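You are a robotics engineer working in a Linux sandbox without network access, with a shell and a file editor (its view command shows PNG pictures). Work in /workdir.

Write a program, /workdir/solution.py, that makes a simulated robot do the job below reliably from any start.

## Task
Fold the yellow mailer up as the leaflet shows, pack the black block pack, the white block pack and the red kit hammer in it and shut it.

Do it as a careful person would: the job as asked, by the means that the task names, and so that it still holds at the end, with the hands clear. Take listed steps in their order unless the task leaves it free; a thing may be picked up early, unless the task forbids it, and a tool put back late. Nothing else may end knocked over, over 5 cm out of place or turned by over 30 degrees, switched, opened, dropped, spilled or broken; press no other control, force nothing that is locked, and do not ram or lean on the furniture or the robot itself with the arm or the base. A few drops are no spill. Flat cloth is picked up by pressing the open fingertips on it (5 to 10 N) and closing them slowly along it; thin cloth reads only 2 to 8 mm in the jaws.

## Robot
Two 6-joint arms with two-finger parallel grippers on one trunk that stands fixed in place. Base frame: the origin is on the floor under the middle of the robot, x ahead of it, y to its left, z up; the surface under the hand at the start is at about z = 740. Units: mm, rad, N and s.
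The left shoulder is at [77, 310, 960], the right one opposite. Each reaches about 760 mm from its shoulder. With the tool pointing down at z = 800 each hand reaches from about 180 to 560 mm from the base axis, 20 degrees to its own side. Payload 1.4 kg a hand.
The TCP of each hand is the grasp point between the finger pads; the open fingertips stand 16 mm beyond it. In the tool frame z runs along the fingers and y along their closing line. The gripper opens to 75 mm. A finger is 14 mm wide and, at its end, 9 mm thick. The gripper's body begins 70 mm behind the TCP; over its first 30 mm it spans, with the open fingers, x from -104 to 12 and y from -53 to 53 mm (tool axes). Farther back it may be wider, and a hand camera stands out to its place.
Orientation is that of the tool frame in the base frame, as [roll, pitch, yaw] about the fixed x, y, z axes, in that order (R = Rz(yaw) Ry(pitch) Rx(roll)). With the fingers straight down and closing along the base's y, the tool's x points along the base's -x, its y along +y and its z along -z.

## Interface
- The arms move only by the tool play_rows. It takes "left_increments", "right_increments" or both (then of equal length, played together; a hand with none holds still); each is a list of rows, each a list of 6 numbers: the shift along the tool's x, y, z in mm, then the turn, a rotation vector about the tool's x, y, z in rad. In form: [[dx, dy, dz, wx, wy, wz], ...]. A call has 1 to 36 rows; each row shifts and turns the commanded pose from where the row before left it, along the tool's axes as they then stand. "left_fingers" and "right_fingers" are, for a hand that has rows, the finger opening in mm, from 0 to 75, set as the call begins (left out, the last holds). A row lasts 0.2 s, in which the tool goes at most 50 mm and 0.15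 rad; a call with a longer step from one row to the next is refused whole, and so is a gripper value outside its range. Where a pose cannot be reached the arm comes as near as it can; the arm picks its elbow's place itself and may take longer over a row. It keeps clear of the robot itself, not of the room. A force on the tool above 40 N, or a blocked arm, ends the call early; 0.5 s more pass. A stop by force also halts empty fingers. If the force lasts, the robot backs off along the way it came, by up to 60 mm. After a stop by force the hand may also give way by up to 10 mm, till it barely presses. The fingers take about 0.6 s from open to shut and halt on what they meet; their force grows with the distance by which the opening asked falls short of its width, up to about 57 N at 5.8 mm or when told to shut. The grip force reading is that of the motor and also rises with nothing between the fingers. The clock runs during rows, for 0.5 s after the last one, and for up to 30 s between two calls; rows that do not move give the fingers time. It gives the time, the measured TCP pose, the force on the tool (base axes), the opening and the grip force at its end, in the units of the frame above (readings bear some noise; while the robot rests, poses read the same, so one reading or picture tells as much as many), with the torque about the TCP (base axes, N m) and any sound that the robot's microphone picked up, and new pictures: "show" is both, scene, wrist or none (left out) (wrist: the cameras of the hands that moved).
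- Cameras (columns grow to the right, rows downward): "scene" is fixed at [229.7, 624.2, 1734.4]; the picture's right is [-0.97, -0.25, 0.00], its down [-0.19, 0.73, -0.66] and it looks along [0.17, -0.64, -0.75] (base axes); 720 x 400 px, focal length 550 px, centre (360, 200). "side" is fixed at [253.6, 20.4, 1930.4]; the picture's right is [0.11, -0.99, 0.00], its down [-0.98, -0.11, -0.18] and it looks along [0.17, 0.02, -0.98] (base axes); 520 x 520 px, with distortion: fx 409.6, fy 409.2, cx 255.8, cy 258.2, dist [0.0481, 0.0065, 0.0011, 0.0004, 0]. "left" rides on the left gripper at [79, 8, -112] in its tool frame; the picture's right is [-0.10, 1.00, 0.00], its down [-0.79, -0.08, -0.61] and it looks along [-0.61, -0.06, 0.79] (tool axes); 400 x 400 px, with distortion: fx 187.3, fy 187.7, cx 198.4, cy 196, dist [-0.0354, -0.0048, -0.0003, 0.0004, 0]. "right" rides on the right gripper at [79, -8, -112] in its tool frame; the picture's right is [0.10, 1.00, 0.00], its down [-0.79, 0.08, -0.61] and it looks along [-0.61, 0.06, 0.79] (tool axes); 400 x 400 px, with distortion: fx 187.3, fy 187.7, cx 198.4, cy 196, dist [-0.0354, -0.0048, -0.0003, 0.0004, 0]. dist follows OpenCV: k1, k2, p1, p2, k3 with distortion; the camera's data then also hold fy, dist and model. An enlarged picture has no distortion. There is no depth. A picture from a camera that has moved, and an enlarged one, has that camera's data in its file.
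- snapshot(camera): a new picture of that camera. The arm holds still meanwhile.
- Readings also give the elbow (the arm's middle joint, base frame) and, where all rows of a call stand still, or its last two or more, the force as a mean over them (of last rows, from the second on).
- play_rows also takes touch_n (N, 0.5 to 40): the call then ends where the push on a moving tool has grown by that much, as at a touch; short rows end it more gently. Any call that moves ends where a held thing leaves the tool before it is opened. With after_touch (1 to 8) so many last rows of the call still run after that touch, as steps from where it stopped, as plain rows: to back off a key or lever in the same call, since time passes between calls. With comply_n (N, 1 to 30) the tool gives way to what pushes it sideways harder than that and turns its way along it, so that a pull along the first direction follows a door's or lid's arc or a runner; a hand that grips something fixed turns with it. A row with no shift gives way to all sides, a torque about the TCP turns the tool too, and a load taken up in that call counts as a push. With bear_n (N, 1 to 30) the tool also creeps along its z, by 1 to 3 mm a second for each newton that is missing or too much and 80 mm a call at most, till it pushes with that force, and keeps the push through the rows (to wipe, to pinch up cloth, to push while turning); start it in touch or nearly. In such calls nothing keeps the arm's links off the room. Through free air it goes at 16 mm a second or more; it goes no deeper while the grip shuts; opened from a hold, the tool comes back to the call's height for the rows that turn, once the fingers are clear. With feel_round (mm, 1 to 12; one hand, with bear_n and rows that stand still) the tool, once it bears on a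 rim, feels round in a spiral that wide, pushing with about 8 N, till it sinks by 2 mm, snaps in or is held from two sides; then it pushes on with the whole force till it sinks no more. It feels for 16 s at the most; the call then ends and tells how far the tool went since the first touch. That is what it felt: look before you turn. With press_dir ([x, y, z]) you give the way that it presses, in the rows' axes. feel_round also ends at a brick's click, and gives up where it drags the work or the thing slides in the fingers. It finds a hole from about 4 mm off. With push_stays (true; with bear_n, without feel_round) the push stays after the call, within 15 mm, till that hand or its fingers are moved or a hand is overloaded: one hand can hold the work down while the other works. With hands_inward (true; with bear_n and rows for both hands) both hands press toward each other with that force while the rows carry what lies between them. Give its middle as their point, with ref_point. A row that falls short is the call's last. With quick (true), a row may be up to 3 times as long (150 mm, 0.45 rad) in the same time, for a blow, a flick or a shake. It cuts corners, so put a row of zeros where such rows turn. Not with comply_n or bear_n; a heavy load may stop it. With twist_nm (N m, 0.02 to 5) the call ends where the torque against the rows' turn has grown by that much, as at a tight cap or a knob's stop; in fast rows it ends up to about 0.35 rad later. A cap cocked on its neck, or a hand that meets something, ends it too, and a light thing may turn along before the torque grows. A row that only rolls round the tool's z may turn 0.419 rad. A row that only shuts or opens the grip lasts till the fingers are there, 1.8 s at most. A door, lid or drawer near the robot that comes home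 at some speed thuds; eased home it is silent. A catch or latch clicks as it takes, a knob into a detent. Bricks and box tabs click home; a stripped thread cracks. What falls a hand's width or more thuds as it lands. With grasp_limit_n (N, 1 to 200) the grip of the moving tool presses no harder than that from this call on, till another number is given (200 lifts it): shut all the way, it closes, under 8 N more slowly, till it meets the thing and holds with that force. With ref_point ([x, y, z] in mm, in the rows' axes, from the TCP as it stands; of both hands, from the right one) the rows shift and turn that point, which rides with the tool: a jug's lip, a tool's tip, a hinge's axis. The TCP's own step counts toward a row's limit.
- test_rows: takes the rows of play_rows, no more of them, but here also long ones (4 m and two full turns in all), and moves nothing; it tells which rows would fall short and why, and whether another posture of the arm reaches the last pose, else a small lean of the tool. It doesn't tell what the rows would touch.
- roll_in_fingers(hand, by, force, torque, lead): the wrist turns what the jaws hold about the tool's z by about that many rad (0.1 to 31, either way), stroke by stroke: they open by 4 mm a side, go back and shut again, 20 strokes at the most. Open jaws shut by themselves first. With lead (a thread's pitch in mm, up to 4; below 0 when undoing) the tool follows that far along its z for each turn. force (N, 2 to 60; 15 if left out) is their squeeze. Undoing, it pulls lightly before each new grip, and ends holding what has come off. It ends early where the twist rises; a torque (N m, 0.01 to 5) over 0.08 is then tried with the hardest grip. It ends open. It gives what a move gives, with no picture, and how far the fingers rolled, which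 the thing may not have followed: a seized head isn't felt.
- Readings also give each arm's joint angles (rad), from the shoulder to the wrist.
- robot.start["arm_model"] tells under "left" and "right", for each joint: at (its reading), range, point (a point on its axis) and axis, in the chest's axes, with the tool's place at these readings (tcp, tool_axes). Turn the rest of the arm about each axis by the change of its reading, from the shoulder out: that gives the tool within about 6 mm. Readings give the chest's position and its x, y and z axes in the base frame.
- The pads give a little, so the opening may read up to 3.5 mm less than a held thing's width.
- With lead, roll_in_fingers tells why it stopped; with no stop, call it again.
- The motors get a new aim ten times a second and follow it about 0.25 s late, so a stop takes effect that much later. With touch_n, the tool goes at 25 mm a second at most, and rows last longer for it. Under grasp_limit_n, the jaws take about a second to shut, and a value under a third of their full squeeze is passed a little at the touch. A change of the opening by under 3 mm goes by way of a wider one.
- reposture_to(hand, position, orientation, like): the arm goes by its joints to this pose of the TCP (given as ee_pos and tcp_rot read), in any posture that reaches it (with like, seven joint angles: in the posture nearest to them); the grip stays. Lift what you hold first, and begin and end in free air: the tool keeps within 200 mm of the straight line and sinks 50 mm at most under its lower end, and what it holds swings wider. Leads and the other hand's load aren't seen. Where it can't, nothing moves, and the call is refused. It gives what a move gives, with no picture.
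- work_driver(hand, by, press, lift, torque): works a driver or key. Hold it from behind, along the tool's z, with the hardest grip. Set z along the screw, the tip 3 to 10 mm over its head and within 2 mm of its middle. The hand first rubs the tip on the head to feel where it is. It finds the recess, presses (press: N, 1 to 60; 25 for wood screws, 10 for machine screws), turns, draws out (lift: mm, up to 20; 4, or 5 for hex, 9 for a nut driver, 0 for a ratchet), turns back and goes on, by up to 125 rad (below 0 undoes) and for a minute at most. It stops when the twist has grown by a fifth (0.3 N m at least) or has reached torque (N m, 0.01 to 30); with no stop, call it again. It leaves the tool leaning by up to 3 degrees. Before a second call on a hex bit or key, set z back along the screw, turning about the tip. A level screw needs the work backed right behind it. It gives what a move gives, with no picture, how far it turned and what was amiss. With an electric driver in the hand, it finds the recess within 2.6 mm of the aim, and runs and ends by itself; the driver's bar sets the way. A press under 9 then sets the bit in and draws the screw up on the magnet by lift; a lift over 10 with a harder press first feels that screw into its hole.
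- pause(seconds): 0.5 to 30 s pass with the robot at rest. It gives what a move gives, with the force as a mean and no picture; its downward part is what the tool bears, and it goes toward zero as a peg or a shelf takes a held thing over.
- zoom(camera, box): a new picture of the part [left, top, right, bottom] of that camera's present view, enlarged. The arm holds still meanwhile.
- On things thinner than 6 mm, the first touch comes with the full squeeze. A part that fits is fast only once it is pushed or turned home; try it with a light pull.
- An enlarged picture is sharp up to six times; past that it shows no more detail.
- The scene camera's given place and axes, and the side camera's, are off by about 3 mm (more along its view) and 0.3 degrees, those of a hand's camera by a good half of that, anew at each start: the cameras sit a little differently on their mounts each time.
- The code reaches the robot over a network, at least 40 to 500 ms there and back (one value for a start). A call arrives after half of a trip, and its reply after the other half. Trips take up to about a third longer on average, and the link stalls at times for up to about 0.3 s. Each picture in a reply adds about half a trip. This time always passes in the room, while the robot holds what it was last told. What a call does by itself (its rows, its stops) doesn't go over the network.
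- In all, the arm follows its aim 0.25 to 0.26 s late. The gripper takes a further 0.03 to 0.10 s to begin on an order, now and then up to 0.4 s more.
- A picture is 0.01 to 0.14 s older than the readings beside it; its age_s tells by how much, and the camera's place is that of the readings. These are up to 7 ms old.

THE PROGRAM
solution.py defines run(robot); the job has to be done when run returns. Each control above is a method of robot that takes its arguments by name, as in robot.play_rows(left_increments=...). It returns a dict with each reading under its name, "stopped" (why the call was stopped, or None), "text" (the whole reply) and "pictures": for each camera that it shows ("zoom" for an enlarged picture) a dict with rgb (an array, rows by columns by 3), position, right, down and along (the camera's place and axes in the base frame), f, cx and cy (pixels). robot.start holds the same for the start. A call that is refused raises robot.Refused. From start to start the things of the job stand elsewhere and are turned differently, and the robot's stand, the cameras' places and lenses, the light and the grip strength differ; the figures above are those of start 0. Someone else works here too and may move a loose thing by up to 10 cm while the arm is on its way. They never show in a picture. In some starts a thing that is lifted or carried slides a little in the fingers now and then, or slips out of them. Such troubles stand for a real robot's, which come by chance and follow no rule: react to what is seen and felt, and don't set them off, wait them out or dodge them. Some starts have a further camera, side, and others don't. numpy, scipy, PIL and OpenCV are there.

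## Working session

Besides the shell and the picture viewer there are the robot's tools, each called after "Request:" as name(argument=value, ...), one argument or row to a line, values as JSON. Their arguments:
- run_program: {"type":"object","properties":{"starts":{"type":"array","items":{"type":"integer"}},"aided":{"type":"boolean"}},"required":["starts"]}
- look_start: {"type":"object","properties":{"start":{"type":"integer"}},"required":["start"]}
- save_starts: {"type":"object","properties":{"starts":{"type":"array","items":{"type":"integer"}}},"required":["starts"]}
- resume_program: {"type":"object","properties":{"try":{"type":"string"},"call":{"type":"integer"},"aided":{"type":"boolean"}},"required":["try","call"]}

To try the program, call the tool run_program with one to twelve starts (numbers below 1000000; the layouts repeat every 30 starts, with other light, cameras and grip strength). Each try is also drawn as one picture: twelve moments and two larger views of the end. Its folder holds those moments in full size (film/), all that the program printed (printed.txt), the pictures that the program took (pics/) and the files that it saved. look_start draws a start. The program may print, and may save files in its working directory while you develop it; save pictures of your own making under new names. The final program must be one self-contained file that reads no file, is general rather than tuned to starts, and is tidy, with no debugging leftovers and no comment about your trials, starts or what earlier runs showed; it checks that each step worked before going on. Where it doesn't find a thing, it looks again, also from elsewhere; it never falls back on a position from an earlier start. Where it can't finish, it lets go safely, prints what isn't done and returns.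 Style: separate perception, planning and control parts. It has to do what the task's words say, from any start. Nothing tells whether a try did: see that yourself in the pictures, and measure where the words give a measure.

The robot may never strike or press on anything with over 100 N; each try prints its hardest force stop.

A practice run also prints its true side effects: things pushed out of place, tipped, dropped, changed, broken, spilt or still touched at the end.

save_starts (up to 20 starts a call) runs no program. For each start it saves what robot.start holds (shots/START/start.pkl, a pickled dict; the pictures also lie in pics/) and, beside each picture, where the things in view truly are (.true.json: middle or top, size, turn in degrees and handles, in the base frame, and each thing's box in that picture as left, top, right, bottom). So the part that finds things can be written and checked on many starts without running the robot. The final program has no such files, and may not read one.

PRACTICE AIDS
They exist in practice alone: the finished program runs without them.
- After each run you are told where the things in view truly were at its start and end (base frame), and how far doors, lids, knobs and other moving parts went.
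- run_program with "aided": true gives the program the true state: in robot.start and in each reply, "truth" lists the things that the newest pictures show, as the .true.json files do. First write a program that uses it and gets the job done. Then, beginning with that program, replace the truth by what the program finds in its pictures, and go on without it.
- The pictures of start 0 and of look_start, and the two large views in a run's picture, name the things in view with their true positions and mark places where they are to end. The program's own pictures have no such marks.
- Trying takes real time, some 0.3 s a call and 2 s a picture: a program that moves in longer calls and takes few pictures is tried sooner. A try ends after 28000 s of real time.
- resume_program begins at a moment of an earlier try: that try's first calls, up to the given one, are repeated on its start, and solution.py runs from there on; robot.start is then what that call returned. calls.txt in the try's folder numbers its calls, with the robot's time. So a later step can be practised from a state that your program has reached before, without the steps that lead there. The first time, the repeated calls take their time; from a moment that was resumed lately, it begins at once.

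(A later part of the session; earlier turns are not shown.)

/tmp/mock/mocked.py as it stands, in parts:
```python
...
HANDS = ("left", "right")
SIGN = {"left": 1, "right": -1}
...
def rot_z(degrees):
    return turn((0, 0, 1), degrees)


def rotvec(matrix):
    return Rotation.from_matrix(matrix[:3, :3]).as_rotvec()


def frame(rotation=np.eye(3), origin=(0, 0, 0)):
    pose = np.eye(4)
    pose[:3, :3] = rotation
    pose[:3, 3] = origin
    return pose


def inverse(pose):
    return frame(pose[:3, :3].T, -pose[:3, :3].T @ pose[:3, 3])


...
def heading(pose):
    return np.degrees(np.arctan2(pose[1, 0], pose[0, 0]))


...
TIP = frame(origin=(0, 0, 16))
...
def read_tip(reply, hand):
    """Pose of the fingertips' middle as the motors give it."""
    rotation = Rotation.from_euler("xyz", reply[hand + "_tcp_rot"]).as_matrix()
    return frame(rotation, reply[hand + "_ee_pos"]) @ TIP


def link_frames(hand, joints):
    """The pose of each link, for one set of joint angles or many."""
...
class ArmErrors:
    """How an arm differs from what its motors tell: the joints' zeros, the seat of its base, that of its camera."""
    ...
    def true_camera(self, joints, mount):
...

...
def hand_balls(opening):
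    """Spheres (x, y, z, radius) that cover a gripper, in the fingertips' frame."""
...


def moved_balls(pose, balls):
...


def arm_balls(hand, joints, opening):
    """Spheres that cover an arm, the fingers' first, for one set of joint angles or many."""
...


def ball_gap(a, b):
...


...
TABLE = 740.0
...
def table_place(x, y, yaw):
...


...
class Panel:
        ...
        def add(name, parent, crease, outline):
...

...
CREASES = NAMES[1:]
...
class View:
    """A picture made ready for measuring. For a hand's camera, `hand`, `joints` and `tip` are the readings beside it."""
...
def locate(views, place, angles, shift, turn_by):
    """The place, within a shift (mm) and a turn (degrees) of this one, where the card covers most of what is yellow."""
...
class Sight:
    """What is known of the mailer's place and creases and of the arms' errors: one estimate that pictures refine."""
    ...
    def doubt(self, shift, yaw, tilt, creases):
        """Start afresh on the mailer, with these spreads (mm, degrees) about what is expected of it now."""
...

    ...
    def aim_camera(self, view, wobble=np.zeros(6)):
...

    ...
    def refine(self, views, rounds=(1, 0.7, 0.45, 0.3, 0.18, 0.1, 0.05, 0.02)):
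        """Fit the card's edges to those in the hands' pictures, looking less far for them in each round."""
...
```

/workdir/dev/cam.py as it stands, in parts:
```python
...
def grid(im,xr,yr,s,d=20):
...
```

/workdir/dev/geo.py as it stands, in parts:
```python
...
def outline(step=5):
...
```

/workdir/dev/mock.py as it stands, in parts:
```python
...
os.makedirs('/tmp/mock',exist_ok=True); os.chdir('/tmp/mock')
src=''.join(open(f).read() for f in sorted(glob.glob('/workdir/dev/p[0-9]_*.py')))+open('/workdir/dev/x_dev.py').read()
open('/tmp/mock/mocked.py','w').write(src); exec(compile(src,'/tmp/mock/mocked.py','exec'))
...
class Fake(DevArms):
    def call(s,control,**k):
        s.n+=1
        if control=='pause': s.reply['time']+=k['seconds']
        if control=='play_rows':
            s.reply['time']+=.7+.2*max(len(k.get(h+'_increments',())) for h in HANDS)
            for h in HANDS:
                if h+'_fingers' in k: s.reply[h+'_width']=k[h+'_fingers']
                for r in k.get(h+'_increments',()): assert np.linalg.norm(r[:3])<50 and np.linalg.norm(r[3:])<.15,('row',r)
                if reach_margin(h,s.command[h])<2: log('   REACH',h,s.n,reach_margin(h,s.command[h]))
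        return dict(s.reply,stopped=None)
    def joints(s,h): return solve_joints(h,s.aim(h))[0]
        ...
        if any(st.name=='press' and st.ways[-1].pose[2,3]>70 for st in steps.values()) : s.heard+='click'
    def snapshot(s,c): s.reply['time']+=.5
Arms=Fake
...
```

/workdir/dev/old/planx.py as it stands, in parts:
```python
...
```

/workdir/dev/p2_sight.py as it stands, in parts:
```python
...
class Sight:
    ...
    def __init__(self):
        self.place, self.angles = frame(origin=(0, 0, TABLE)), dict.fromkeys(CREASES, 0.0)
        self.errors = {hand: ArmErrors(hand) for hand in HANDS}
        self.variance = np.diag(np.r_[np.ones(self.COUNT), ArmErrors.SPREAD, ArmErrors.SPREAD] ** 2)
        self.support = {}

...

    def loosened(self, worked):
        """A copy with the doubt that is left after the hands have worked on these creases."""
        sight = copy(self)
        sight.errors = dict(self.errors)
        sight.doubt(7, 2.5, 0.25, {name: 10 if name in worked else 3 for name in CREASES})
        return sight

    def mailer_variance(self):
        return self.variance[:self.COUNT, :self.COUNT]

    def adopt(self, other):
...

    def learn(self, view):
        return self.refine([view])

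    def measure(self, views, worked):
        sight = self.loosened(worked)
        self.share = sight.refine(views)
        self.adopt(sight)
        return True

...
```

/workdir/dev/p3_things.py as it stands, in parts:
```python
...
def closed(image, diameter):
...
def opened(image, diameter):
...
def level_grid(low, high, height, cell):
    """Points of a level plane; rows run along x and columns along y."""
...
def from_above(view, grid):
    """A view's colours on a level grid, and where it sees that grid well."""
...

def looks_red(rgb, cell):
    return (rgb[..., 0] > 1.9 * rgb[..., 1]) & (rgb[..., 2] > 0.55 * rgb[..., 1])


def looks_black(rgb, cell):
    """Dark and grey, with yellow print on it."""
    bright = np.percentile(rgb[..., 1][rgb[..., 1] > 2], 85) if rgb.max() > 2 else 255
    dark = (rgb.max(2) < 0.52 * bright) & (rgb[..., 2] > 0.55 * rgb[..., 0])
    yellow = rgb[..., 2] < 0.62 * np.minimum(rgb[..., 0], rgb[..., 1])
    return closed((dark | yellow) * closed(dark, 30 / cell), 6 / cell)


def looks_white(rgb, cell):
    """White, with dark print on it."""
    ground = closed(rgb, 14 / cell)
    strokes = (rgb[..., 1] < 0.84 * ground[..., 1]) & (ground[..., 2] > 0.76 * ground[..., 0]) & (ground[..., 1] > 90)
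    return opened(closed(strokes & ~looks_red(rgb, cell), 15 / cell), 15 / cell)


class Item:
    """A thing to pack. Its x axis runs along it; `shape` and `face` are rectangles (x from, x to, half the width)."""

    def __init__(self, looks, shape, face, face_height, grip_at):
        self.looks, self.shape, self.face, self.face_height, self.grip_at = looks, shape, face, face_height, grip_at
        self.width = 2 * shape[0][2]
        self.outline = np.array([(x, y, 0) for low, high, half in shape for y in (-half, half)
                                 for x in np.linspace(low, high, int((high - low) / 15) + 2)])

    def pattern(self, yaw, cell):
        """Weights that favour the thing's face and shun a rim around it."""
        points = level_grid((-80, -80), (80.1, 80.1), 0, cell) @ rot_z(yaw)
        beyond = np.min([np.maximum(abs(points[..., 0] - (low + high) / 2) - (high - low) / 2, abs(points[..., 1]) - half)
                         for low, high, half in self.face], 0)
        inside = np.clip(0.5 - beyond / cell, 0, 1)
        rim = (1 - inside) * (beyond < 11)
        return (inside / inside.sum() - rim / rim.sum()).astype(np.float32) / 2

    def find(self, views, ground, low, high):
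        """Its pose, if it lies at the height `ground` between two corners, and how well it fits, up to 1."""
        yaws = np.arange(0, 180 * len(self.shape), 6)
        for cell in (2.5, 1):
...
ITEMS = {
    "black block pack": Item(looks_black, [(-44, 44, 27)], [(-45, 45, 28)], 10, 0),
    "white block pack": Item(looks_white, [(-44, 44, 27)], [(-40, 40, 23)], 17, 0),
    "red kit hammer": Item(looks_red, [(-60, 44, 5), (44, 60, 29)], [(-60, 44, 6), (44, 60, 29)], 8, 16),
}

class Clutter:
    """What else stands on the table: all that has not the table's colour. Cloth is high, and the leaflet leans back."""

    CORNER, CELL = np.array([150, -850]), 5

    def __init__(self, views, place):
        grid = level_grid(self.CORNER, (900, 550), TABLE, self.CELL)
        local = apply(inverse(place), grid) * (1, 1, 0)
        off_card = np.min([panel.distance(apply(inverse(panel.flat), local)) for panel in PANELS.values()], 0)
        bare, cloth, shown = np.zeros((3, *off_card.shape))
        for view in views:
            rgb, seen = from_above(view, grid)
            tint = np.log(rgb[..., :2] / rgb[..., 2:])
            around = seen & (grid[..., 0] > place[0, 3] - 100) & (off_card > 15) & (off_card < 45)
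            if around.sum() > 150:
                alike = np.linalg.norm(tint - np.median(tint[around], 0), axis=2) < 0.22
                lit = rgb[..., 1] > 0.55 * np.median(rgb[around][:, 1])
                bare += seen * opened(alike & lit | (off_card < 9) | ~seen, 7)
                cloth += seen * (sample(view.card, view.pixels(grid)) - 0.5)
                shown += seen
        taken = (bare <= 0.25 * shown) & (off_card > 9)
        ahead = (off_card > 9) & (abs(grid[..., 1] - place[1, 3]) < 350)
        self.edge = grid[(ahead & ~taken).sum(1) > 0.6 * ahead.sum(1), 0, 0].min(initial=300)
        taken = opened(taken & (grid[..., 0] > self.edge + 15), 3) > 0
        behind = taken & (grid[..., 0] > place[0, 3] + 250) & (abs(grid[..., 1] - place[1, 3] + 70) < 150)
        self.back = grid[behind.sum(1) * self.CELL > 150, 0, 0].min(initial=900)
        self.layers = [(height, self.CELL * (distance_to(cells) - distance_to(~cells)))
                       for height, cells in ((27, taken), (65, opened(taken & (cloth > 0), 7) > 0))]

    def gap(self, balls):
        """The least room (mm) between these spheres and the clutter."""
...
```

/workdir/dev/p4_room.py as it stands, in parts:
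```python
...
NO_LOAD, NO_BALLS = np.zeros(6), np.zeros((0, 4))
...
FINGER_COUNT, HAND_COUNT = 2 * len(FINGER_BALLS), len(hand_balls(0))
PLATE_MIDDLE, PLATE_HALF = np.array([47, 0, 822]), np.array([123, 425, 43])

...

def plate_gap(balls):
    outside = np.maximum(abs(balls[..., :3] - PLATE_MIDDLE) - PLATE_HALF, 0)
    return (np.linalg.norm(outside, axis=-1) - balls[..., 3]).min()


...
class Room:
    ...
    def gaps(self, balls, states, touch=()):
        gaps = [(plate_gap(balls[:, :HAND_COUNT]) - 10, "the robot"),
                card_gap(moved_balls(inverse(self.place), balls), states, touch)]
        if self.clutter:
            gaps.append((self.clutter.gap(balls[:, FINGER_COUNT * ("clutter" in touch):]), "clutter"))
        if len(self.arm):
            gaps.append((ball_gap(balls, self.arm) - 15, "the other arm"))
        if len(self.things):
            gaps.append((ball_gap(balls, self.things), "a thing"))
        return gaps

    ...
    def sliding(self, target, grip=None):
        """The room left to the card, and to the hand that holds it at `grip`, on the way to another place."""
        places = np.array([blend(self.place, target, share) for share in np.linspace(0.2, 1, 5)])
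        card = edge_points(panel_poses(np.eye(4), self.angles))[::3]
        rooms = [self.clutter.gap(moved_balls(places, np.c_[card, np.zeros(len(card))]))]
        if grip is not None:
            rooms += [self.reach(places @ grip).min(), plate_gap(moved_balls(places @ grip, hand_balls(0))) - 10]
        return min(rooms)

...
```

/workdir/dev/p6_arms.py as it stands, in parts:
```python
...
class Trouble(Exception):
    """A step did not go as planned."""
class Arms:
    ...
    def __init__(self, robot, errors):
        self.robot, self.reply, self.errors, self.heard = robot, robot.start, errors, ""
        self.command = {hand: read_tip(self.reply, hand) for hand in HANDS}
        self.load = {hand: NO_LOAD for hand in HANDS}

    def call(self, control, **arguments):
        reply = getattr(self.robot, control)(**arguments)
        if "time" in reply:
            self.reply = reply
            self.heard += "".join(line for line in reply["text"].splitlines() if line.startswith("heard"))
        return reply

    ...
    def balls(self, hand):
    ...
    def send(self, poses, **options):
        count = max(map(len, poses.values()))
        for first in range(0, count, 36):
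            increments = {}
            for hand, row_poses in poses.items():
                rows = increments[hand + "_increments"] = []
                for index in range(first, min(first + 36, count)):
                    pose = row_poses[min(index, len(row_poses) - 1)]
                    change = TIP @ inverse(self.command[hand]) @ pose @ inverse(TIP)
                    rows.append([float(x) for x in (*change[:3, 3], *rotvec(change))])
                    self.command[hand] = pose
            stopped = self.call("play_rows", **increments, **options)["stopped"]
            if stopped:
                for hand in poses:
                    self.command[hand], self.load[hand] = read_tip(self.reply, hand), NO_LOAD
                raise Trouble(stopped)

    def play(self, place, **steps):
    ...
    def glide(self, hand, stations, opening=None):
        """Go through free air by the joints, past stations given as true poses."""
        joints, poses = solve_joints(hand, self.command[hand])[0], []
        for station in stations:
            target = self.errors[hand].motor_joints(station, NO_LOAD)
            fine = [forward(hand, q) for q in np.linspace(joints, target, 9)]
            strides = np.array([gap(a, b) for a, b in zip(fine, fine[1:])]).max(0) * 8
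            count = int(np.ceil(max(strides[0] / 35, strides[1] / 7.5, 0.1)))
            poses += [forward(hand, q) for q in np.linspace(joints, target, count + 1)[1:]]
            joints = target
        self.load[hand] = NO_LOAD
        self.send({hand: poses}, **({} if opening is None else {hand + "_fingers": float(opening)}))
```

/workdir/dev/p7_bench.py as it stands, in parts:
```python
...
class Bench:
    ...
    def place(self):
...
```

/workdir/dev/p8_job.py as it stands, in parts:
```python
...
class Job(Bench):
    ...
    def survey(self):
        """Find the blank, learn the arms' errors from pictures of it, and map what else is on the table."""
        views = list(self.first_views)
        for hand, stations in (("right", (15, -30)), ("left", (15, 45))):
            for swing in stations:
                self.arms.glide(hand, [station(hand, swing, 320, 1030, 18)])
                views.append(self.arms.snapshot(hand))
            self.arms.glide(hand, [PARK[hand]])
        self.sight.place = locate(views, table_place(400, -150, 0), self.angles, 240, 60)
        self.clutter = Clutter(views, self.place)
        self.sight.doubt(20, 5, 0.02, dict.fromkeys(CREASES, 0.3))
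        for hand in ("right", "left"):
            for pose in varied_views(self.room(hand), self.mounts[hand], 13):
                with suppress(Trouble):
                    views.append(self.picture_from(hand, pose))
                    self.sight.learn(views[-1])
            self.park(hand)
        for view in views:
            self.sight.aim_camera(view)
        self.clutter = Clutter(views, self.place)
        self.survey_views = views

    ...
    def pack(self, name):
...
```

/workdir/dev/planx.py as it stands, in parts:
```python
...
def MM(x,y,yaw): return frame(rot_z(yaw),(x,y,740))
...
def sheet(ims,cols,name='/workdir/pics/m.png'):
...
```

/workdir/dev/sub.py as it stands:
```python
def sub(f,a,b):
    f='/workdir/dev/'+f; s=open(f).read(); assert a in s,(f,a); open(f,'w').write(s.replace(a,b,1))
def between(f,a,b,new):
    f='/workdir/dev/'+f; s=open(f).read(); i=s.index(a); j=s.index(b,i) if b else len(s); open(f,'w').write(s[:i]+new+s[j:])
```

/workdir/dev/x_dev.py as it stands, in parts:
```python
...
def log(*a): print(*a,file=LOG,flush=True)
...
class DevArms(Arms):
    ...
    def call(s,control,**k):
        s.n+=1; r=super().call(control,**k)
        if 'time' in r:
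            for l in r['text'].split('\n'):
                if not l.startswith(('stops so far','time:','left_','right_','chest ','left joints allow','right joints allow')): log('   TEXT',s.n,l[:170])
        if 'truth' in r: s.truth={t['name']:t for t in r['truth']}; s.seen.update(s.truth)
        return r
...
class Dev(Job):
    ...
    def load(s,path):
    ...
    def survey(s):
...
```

```bash
cd /workdir/runs; head -c 600 088_start7/calls.txt; sed -n '23p' 088_start7/calls.txt | cut -c1-300; cat > /tmp/t7.py <<'E'
exec(open('/workdir/dev/planx.py').read())
for run,bad in (('088_start7',23),('088_start8',21),('088_start0',99),('088_start11',99)):
    V=pickle.load(open(f'/workdir/runs/{run}/survey.pkl','rb'))[0][8:]
    for i,(p,a,h,q,tip) in enumerate(V):
        n=11+2*i+(i>=13); B=arm_balls(h,q,75); H=B[:HAND_COUNT]; foot=np.array([(60,300*SIGN[h],z,45) for z in(880,920,960)]+[(*link_frames(h,q)[0][:3]@(80,0,0,1),45)])
        g=(ball_gap(H,B[HAND_COUNT:HAND_COUNT+5]),ball_gap(H,B[HAND_COUNT+5:HAND_COUNT+12]),ball_gap(H,foot),plate_gap(H),plate_gap(B[HAND_COUNT+5:]))
        if bad-2<=n<=bad+8 or (bad==99 and min(g[0],g[2],g[3])<60): print(run[4:],n,h[0],q.round(),tip[:3,3].round(),np.round(g))
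E
python3 /tmp/t7.py
```

```text
1 3.1 s play_rows
2 3.2 s snapshot
3 5.4 s play_rows
4 5.5 s snapshot
5 7.2 s play_rows
6 9.4 s play_rows
7 9.5 s snapshot
8 11.4 s play_rows
9 11.5 s snapshot
10 14.4 s play_rows
11 18.9 s play_rows
12 19.1 s snapshot
13 22.0 s play_rows
14 22.1 s snapshot
15 24.9 s play_rows
16 25.0 s snapshot
17 28.9 s play_rows
18 29.0 s snapshot
19 31.6 s play_rows
20 31.7 s snapshot
21 36.7 s play_rows
22 36.8 s snapshot
23 39.8 s play_rows
24 39.8 s snapshot
25 41.0 s play_rows
26 41.1 s snapshot
27 45.6 s play_rows
28 45.7 s snapshot
29 47.0 s play_rows
30 47.1 s snapshot
31 51.0 s play_rows
32 51.1 s 23 39.8 s play_rows
start7 21 r [-20. -14.  68. -86.  37. -65.] [ 330. -248.  878.] [ 96.  -4.  90.  69. 139.]
start7 23 r [  3. -34.  66. -63.  -3. -23.] [ 267. -282.  857.] [ 45.  -6.  13.  45. 168.]
start7 25 r [  3. -34.  66. -63.  -3. -22.] [ 268. -282.  857.] [ 44.  -6.  12.  45. 168.]
start7 27 r [ -14.    0.   41.  -66.  -10. -118.] [ 425. -383.  880.] [176.  -6. 189. 133. 234.]
start7 29 r [ -14.    0.   41.  -66.   -9. -118.] [ 425. -384.  881.] [176.  -6. 190. 132. 234.]
start7 31 r [ -1.   8.   5. -54. -24. -20.] [ 497. -371. 1008.] [208.  -5. 232. 243. 350.]
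start8 19 r [ 27. -20.  62. -87.   0. -65.] [ 328. -122.  894.] [120.  -6. 119.  79. 185.]
start8 21 r [ 21. -38.  60. -58.   2. -20.] [ 264. -198.  905.] [ 36.  -6.  11.  79. 206.]
start8 23 r [ 21. -39.  59. -58.   2. -19.] [ 264. -199.  906.] [ 36.  -6.  11.  79. 207.]
start8 25 r [ 21. -39.  59. -58.   2. -19.] [ 265. -199.  906.] [ 36.  -6.  11.  79. 207.]
start8 27 r [-12. -32.  85. -80.  32. -89.] [ 256. -204.  846.] [36. -4. 12. -6. 84.]
start8 29 r [-12. -32.  85. -80.  32. -89.] [ 256. -204.  846.] [36. -4. 12. -6. 84.]
start0 33 r [  42.   20.   59. -135.  -30.  -29.] [403. -93. 812.] [167.  -5. 174.  54.  85.]
start0 35 r [ 16. -42.  69. -64.   4.  80.] [ 300. -263.  891.] [ 71.  -6.  63.  57. 171.]
start11 15 r [ 23. -33.  59. -56.  -9.  15.] [ 272. -253.  889.] [ 25.  -6.   2.  64. 193.]
start11 17 r [-17. -29.  49. -32.  16. 102.] [ 262. -352.  913.] [ 75.  -5.  56.  59. 213.]
start11 35 r [  26.   16.   69. -143.  -16.  -17.] [ 406. -175.  805.] [130.  -5. 134.  57.  79.]
```

```bash
cd /workdir/dev; python3 - <<'E'
from sub import *
sub('p4_room.py','''def plate_gap(balls):
    outside = np.maximum(abs(balls[..., :3] - PLATE_MIDDLE) - PLATE_HALF, 0)
    return (np.linalg.norm(outside, axis=-1) - balls[..., 3]).min()''','''def body_gap(balls):
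    """The least room (mm) between a hand's spheres and the robot's plate or shoulders."""
    outside = np.maximum(abs(balls[..., :3] - PLATE_MIDDLE) - PLATE_HALF, 0)
    return min((np.linalg.norm(outside, axis=-1) - balls[..., 3]).min() - 10, ball_gap(balls, SHOULDERS))''')
sub('p4_room.py','PLATE_MIDDLE, PLATE_HALF =','SHOULDERS = np.array([(65, y, z, 75) for y in (-300, 300) for z in (900, 930, 960, 990)])\nPLATE_MIDDLE, PLATE_HALF =')
sub('p4_room.py','plate_gap(balls[:, :HAND_COUNT]) - 10','body_gap(balls[:, :HAND_COUNT])')
sub('p4_room.py','plate_gap(moved_balls(places @ grip, hand_balls(0))) - 10','body_gap(moved_balls(places @ grip, hand_balls(0)))')
sub('p6_arms.py','''        reply = getattr(self.robot, control)(**arguments)
''','''        try:
            reply = getattr(self.robot, control)(**arguments)
        except self.robot.Refused as refusal:
            raise Trouble(str(refusal)) from refusal
''')
sub('p6_arms.py','''        self.load = {hand: NO_LOAD for hand in HANDS}
''','''        self.load = {hand: NO_LOAD for hand in HANDS}
        self.adrift = set()
''')
sub('p6_arms.py','''            increments = {}
            for hand, row_poses in poses.items():
                rows = increments[hand + "_increments"] = []
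                for index in range(first, min(first + 36, count)):
                    pose = row_poses[min(index, len(row_poses) - 1)]
                    change = TIP @ inverse(self.command[hand]) @ pose @ inverse(TIP)
                    rows.append([float(x) for x in (*change[:3, 3], *rotvec(change))])
                    self.command[hand] = pose
            stopped = self.call("play_rows", **increments, **options)["stopped"]
            if stopped:
                for hand in poses:
                    self.command[hand], self.load[hand] = read_tip(self.reply, hand), NO_LOAD
                raise Trouble(stopped)
''','''            increments, ends = {}, {}
            for hand, row_poses in poses.items():
                chain = [self.command[hand], *row_poses[first:first + 36]]
                changes = [TIP @ inverse(a) @ b @ inverse(TIP) for a, b in zip(chain, chain[1:])]
                increments[hand + "_increments"] = [[float(x) for x in (*change[:3, 3], *rotvec(change))] for change in changes]
                ends[hand] = chain[-1]
            reply = self.call("play_rows", **increments, **options)
            self.command.update(ends)
            if reply["stopped"] or "out of reach" in reply["text"]:
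                self.adrift.update(poses)
            if reply["stopped"]:
                for hand in poses:
                    self.command[hand], self.load[hand] = read_tip(reply, hand), NO_LOAD
                raise Trouble(reply["stopped"])

    def realign(self, hand):
        """In free air: where the robot's commanded pose may have parted from the one kept here, make them one again."""
        distance, angle = gap(self.command[hand], read_tip(self.reply, hand))
        if hand in self.adrift or distance > 9 or angle > 3:
            if distance > 25:
                self.command[hand] = read_tip(self.reply, hand)
            pose = self.command[hand] @ inverse(TIP)
            self.call("reposture_to", hand=hand, position=pose[:3, 3].tolist(), like=list(self.reply[hand + "_joint angles"]),
                      orientation=Rotation.from_matrix(pose[:3, :3]).as_euler("xyz").tolist())
            self.adrift.discard(hand)
''')
sub('p6_arms.py','''        self.send({hand: poses}, **({} if opening is None else {hand + "_fingers": float(opening)}))''','''        self.send({hand: poses}, **({} if opening is None else {hand + "_fingers": float(opening)}))
        self.realign(hand)''')
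sub('mock.py','    def snapshot(s,c)','    def realign(s,h): pass\n    def snapshot(s,c)')
sub('mock.py',"stopped=None)","stopped=None,text='')")
sub('x_dev.py',"        if 'truth' in r:","        if control=='reposture_to': log('   REALIGN',s.n,k['hand'])\n        if 'truth' in r:")
E
cat >> planx.py <<'E'
def load_survey(run):
    raw,T,G=pickle.load(open(f'/workdir/runs/{run}/survey.pkl','rb')); return [View(*r) for r in raw],T,G
E
cat > /tmp/t8.py <<'E'
exec(open('/workdir/dev/planx.py').read())
ims=[]
for run in ('088_start0','088_start7','088_start8','088_start11'):
    V,T,G=load_survey(run); S=Sight(); S.place=locate(V[:8],MM(400,-150,0),{},240,60); S.doubt(20,5,.02,dict.fromkeys(CREASES,.3))
    print(run,S.place[:2,3],heading(S.place),[int(100*S.refine([v])) for v in V[8:]])
    for v in V: S.aim_camera(v)
    C=Clutter(V,S.place); print(C.edge,C.back)
    im=np.dstack([(C.layers[0][1]<0)*160,(C.layers[1][1]<0)*255,0*C.layers[0][1]]).astype(np.uint8)[::-1,::-1]
    ims.append(np.vstack([cv2.resize(im,(400,214)),cv2.resize(V[6].picture['rgb'],(400,400))[:260]]))
    pickle.dump((vars(C),S.place,{h:S.errors[h].values for h in HANDS}),open(f'/tmp/clutter_{run[9:]}.pkl','wb'))
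sheet(ims,4)
E
OMP_NUM_THREADS=1 python3 /tmp/t8.py
```

```text
088_start0 [ 388.6 -211.3] -9.175000000000002 [92, 88, 88, 90, 88, 89, 92, 89, 88, 91, 87, 83, 90, 92, 88, 83, 89, 89, 86, 89, 90, 81, 88, 85, 91, 91]
260.0 810.0
088_start7 [ 398.6 -240.3] 17.324999999999996 [90, 90, 89, 86, 77, 85, 79, 79, 87, 87, 80, 89, 77, 93, 86, 88, 87, 85, 83, 91, 79, 76, 87, 90, 83, 89]
255.0 785.0
088_start8 [ 325.6 -218.3] 10.824999999999998 [89, 88, 80, 86, 88, 87, 87, 87, 89, 90, 37, 6, 88, 83, 83, 87, 92, 90, 66, 90, 88, 84, 85, 86, 90]
175.0 685.0
088_start11 [ 394.6 -295.4] -7.175000000000001 [92, 92, 87, 90, 93, 90, 87, 87, 87, 90, 91, 93, 83, 90, 85, 86, 88, 87, 84, 91, 88, 91, 88, 83, 90, 85]
265.0 785.0
```

View /workdir/pics/m.png

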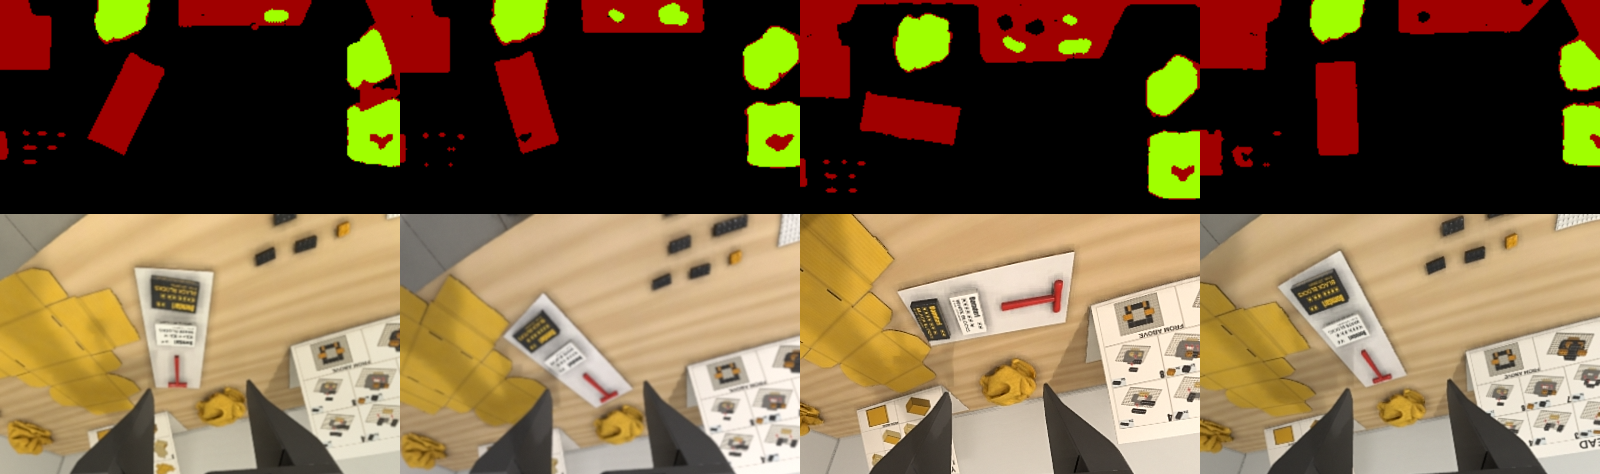

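```bash
cd /workdir/dev; python3 - <<'E'
from sub import *
between('p2_sight.py','    def loosened(','    def mailer_variance(','''    def draft(self):
        sight = copy(self)
        sight.errors = dict(self.errors)
        return sight

    def loosened(self, worked):
        """A copy with the doubt that is left after the hands have worked on these creases."""
        sight = self.draft()
        sight.doubt(7, 2.5, 0.25, {name: 10 if name in worked else 3 for name in CREASES})
        return sight

''')
between('p2_sight.py','    def learn(','    def measure(','''    def find_blank(self, views, shift, turn_by):
        self.place = locate(views, self.place, self.angles, shift, turn_by)
        self.doubt(20, 5, 0.02, dict.fromkeys(CREASES, 0.3))

    def learn(self, view):
        """Take in a picture of the flat blank; where it does not fit, the blank may have been moved. Tells if it fits."""
        for moved in (False, True):
            sight = self.draft()
            if moved:
                sight.aim_camera(view)
                sight.find_blank([view], 120, 40)
            if sight.refine([view]) > 0.6:
                self.adopt(sight)
                return True
        return False

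''')
sub('p8_job.py','''        self.sight.place = locate(views, table_place(400, -150, 0), self.angles, 240, 60)
        self.clutter = Clutter(views, self.place)
        self.sight.doubt(20, 5, 0.02, dict.fromkeys(CREASES, 0.3))
''','''        self.sight.find_blank(views, 240, 60)
        self.clutter = Clutter(views, self.place)
''')
sub('p2_sight.py','self.place, self.angles = frame(origin=(0, 0, TABLE)),','self.place, self.angles = table_place(400, -150, 0),')
sub('p3_things.py','''for height, cells in ((27, taken), (65, opened(taken & (cloth > 0), 7) > 0))]''','''for height, cells in ((27, taken), (65, opened(taken & (cloth > 0), 7) > 0), (220, opened(taken & beside, 33) > 0))]''')
sub('p3_things.py','''        self.layers =''','''        beside = (grid[..., 1] > place[1, 3] + 400) & (shown > 0)
        self.layers =''')
sub('p3_things.py',"Cloth is high, and the leaflet leans back.","Cloth is high, wide things are higher, and the leaflet leans back.")
E
cat > /tmp/t9.py <<'E'
exec(open('/workdir/dev/planx.py').read())
ims=[]
for run in ('088_start0','088_start7','088_start8','088_start11'):
    V,T,G=load_survey(run); _,M,E=pickle.load(open(f'/tmp/clutter_{run[9:]}.pkl','rb'))
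    for v in V:
        if v.hand: v.camera=inverse(G)@ArmErrors(v.hand,E[v.hand]).true_camera(v.joints,v.mount)
    for name,it in ITEMS.items():
        t=T[name]; out=[]; t0=time.time()
        for vs in ([V[6]],[V[7]],[V[3]],V):
            p,s=it.find(vs,748,np.array([280,-50]),np.array([700,400])); out.append('%d,%d,%d:%.2f'%(*(p[:2,3]-t['centre'][:2]),(heading(p)-t['yaw']+90)%180-90,s))
        print(run[4:],name[:5],'  '.join(out),'%.1f'%(time.time()-t0))
    t=T['white block pack']; g=level_grid(np.array(t['centre'][:2])-90,np.array(t['centre'][:2])+90,765,1); rgb,seen=from_above(V[6],g)
    ims.append(np.vstack([rgb.astype(np.uint8),np.dstack([looks_white(rgb,1),looks_black(rgb,1),looks_red(rgb,1)]).astype(np.uint8)*255]))
sheet([cv2.resize(i,None,fx=1.4,fy=1.4) for i in ims],4)
E
OMP_NUM_THREADS=1 python3 /tmp/t9.py
```

```text
start0 black 0,1,0:0.93  -1,0,0:0.94  4,0,-2:0.53  0,0,1:0.57 1.2
start0 white 114,-152,2:0.27  -6,2,-12:0.42  15,6,-2:0.67  9,11,-41:0.37 0.8
start0 red k -2,2,-1:0.59  -3,2,-1:0.75  1,1,-1:0.76  1,1,0:0.57 0.6
start7 black 1,2,-1:0.90  0,-2,0:0.74  2,2,0:0.93  2,-1,0:0.58 1.0
start7 white 130,176,8:0.25  44,-100,-20:0.25  7,10,-2:0.67  -1,15,-40:0.18 0.9
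start7 red k -1,0,0:0.74  1,-4,0:0.80  0,3,0:0.75  0,0,0:0.67 0.8
start8 black 0,0,-1:0.89  0,0,-1:0.87  4,3,0:0.93  3,-1,0:0.55 1.1
start8 white -8,10,-25:0.60  -4,-9,2:0.62  -2,-1,-13:0.55  -3,3,-25:0.39 1.2
start8 red k 1,1,0:0.88  2,2,-1:0.56  3,1,0:0.78  2,1,0:0.64 1.0
start11 black 1,0,0:0.92  0,0,1:0.92  16,-7,0:0.61  2,-1,0:0.71 1.0
start11 white -6,8,-37:0.51  1,13,6:0.59  6,9,-49:0.66  0,10,-19:0.50 0.9
start11 red k -1,-1,0:0.83  0,-2,0:0.80  0,-5,1:0.64  0,-1,0:0.72 1.1
```

View /workdir/pics/m.png

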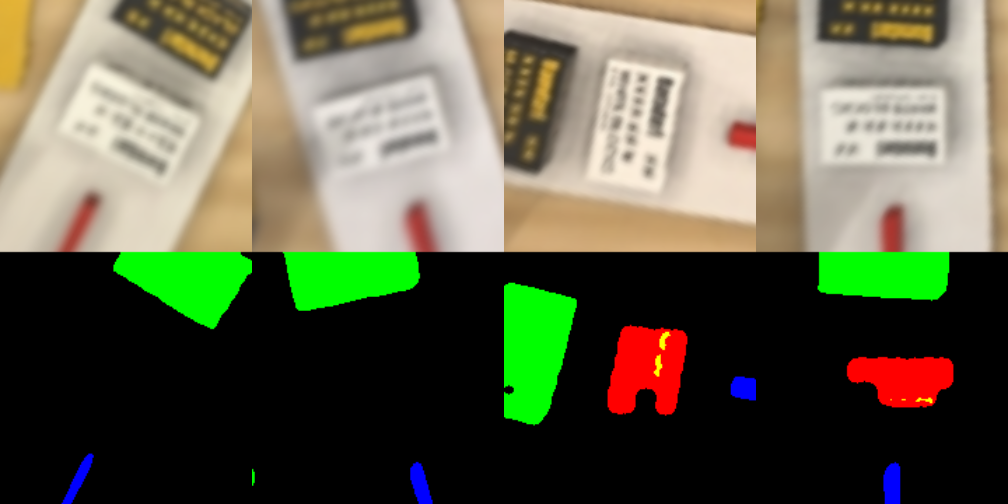

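```bash
cd /workdir/dev; python3 - <<'E'
from sub import *
between('p3_things.py','def looks_red(','class Clutter:','''def looks_red(rgb, cell):
    return (rgb[..., 0] > 1.9 * rgb[..., 1]) & (rgb[..., 2] > 0.55 * rgb[..., 1])


def looks_black(rgb, cell):
    """Dark and grey, with yellow print on it."""
    bright = np.percentile(rgb[..., 1][rgb[..., 1] > 2], 85) if rgb[..., 1].max() > 2 else 255
    dark = (rgb.max(2) < 0.52 * bright) & (rgb[..., 2] > 0.55 * rgb[..., 0])
    yellow = rgb[..., 2] < 0.62 * np.minimum(rgb[..., 0], rgb[..., 1])
    return closed((dark | yellow) * closed(dark, 30 / cell), 6 / cell)


def looks_white(rgb, cell):
    ground = closed(rgb, 12 / cell)
    return (ground[..., 2] > 0.74 * ground[..., 0]) & (ground[..., 2] > 80) & ~looks_red(rgb, cell)


class Item:
    """A thing to pack. Its x axis runs along it; `shape` is made of rectangles (x from, x to, half the width)."""

    def __init__(self, looks, shape, face_height, grip_at):
        self.looks, self.shape, self.face_height, self.grip_at = looks, shape, face_height, grip_at
        self.width = 2 * shape[0][2]
        self.outline = np.array([(x, y, 0) for low, high, half in shape for y in (-half, half)
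                                 for x in np.linspace(low, high, int((high - low) / 15) + 2)])

    def beyond(self, yaw, cell):
        """How far (mm) the points of a small grid lie outside the thing's outline."""
        points = level_grid((-80, -80), (80.1, 80.1), 0, cell) @ rot_z(yaw)
        return np.min([np.maximum(abs(points[..., 0] - (low + high) / 2) - (high - low) / 2, abs(points[..., 1]) - half)
                       for low, high, half in self.shape], 0)

    def evidence(self, rgb, cell):
        return 2.0 * self.looks(rgb, cell)[..., None] - 1

    def pattern(self, yaw, cell):
        """Weights that favour the thing's face and shun a rim around it."""
        beyond = self.beyond(yaw, cell) - 1
        inside = np.clip(0.5 - beyond / cell, 0, 1)
        rim = (1 - inside) * (beyond < 11)
        return (inside / inside.sum() - rim / rim.sum()) / 2

    def find(self, views, ground, low, high):
        """Its pose, if it lies at the height `ground` between two corners, and how well it fits, up to 1."""
        yaws = np.arange(0, 180 * len(self.shape), 5)
        for cell in (2.5, 1):
            grid = level_grid(np.subtract(low, 80), np.add(high, 80), ground + self.face_height, cell)
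            votes = [(self.evidence(rgb, cell), seen[..., None]) for rgb, seen in (from_above(view, grid) for view in views)]
            evidence = np.float32(sum(vote * seen for vote, seen in votes) / np.maximum(sum(seen for _, seen in votes), 1))
            found = []
            for yaw in yaws:
                scores = cv2.matchTemplate(evidence, np.float32(self.pattern(yaw, cell)), cv2.TM_CCORR)
                found.append((scores.max(), yaw, np.unravel_index(scores.argmax(), scores.shape)))
            score, yaw, index = max(found)
            middle = low + cell * np.array(index)
            low, high, yaws = middle - 5, middle + 5, yaw + np.arange(-5, 5.1, 1)
        return frame(rot_z(yaw), (*middle, ground)), score


class PaleItem(Item):
    """A thing that may have the colour of what it lies on, and is known by the shade all round its face."""

    def evidence(self, rgb, cell):
        slope = np.dstack(np.gradient(cv2.GaussianBlur(np.log(rgb[..., 2] + 20), (0, 0), 1 / cell))) / cell
        return np.dstack([super().evidence(rgb, cell), slope / np.sqrt((slope ** 2).sum(2, keepdims=True) + 0.01 ** 2)])

    def pattern(self, yaw, cell):
        inside = np.clip(0.5 - self.beyond(yaw, cell) / 3, 0, 1)
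        slope = np.dstack(np.gradient(inside))
        return np.dstack([0.2 * inside / inside.sum(), 0.8 * slope / np.linalg.norm(slope, axis=2).sum()])


ITEMS = {
    "black block pack": Item(looks_black, [(-44, 44, 27)], 10, 0),
    "white block pack": PaleItem(looks_white, [(-44, 44, 27)], 17, 0),
    "red kit hammer": Item(looks_red, [(-60, 44, 5), (44, 60, 29)], 8, 16),
}


''')
E
sed -i '/t=T\[.white block pack.\]; g=/,$d' /tmp/t9.py; sed -i 's/\[V\[3\]\],V)/[V[3]],V[6:8]+V[:4])/' /tmp/t9.py; OMP_NUM_THREADS=1 python3 /tmp/t9.py
```

```text
start0 black 0,1,0:0.93  -1,0,0:0.94  4,0,-2:0.53  -1,1,1:0.56 0.6
start0 white -1,2,0:0.89  -1,1,0:0.91  1,1,0:0.93  96,-6,-89:0.64 4.0
start0 red k -2,3,-1:0.56  -3,2,0:0.72  1,1,0:0.71  0,2,0:0.56 0.7
start7 black 1,2,-2:0.90  0,-2,0:0.74  2,2,0:0.93  0,1,1:0.53 0.6
start7 white 1,2,-1:0.85  2,-1,-1:0.88  0,4,0:0.95  1,3,0:0.78 3.7
start7 red k -2,0,0:0.70  0,-4,-1:0.77  -1,3,0:0.71  -1,0,0:0.61 0.7
start8 black 0,0,-1:0.89  0,0,-1:0.87  4,2,1:0.94  3,0,-1:0.65 0.6
start8 white -1,2,0:0.96  1,2,1:0.96  2,3,0:0.97  1,2,0:0.77 3.5
start8 red k 0,0,-1:0.84  2,3,-1:0.53  4,2,-1:0.73  2,0,0:0.67 0.5
start11 black 1,0,-1:0.92  0,0,1:0.92  16,-7,0:0.61  2,-2,-1:0.68 0.6
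start11 white 0,0,-1:0.94  1,0,-2:0.92  1,-4,0:0.90  1,0,-1:0.81 4.5
start11 red k -2,-2,-1:0.80  0,-2,-1:0.79  -1,-4,1:0.60  0,-1,0:0.69 0.8
```

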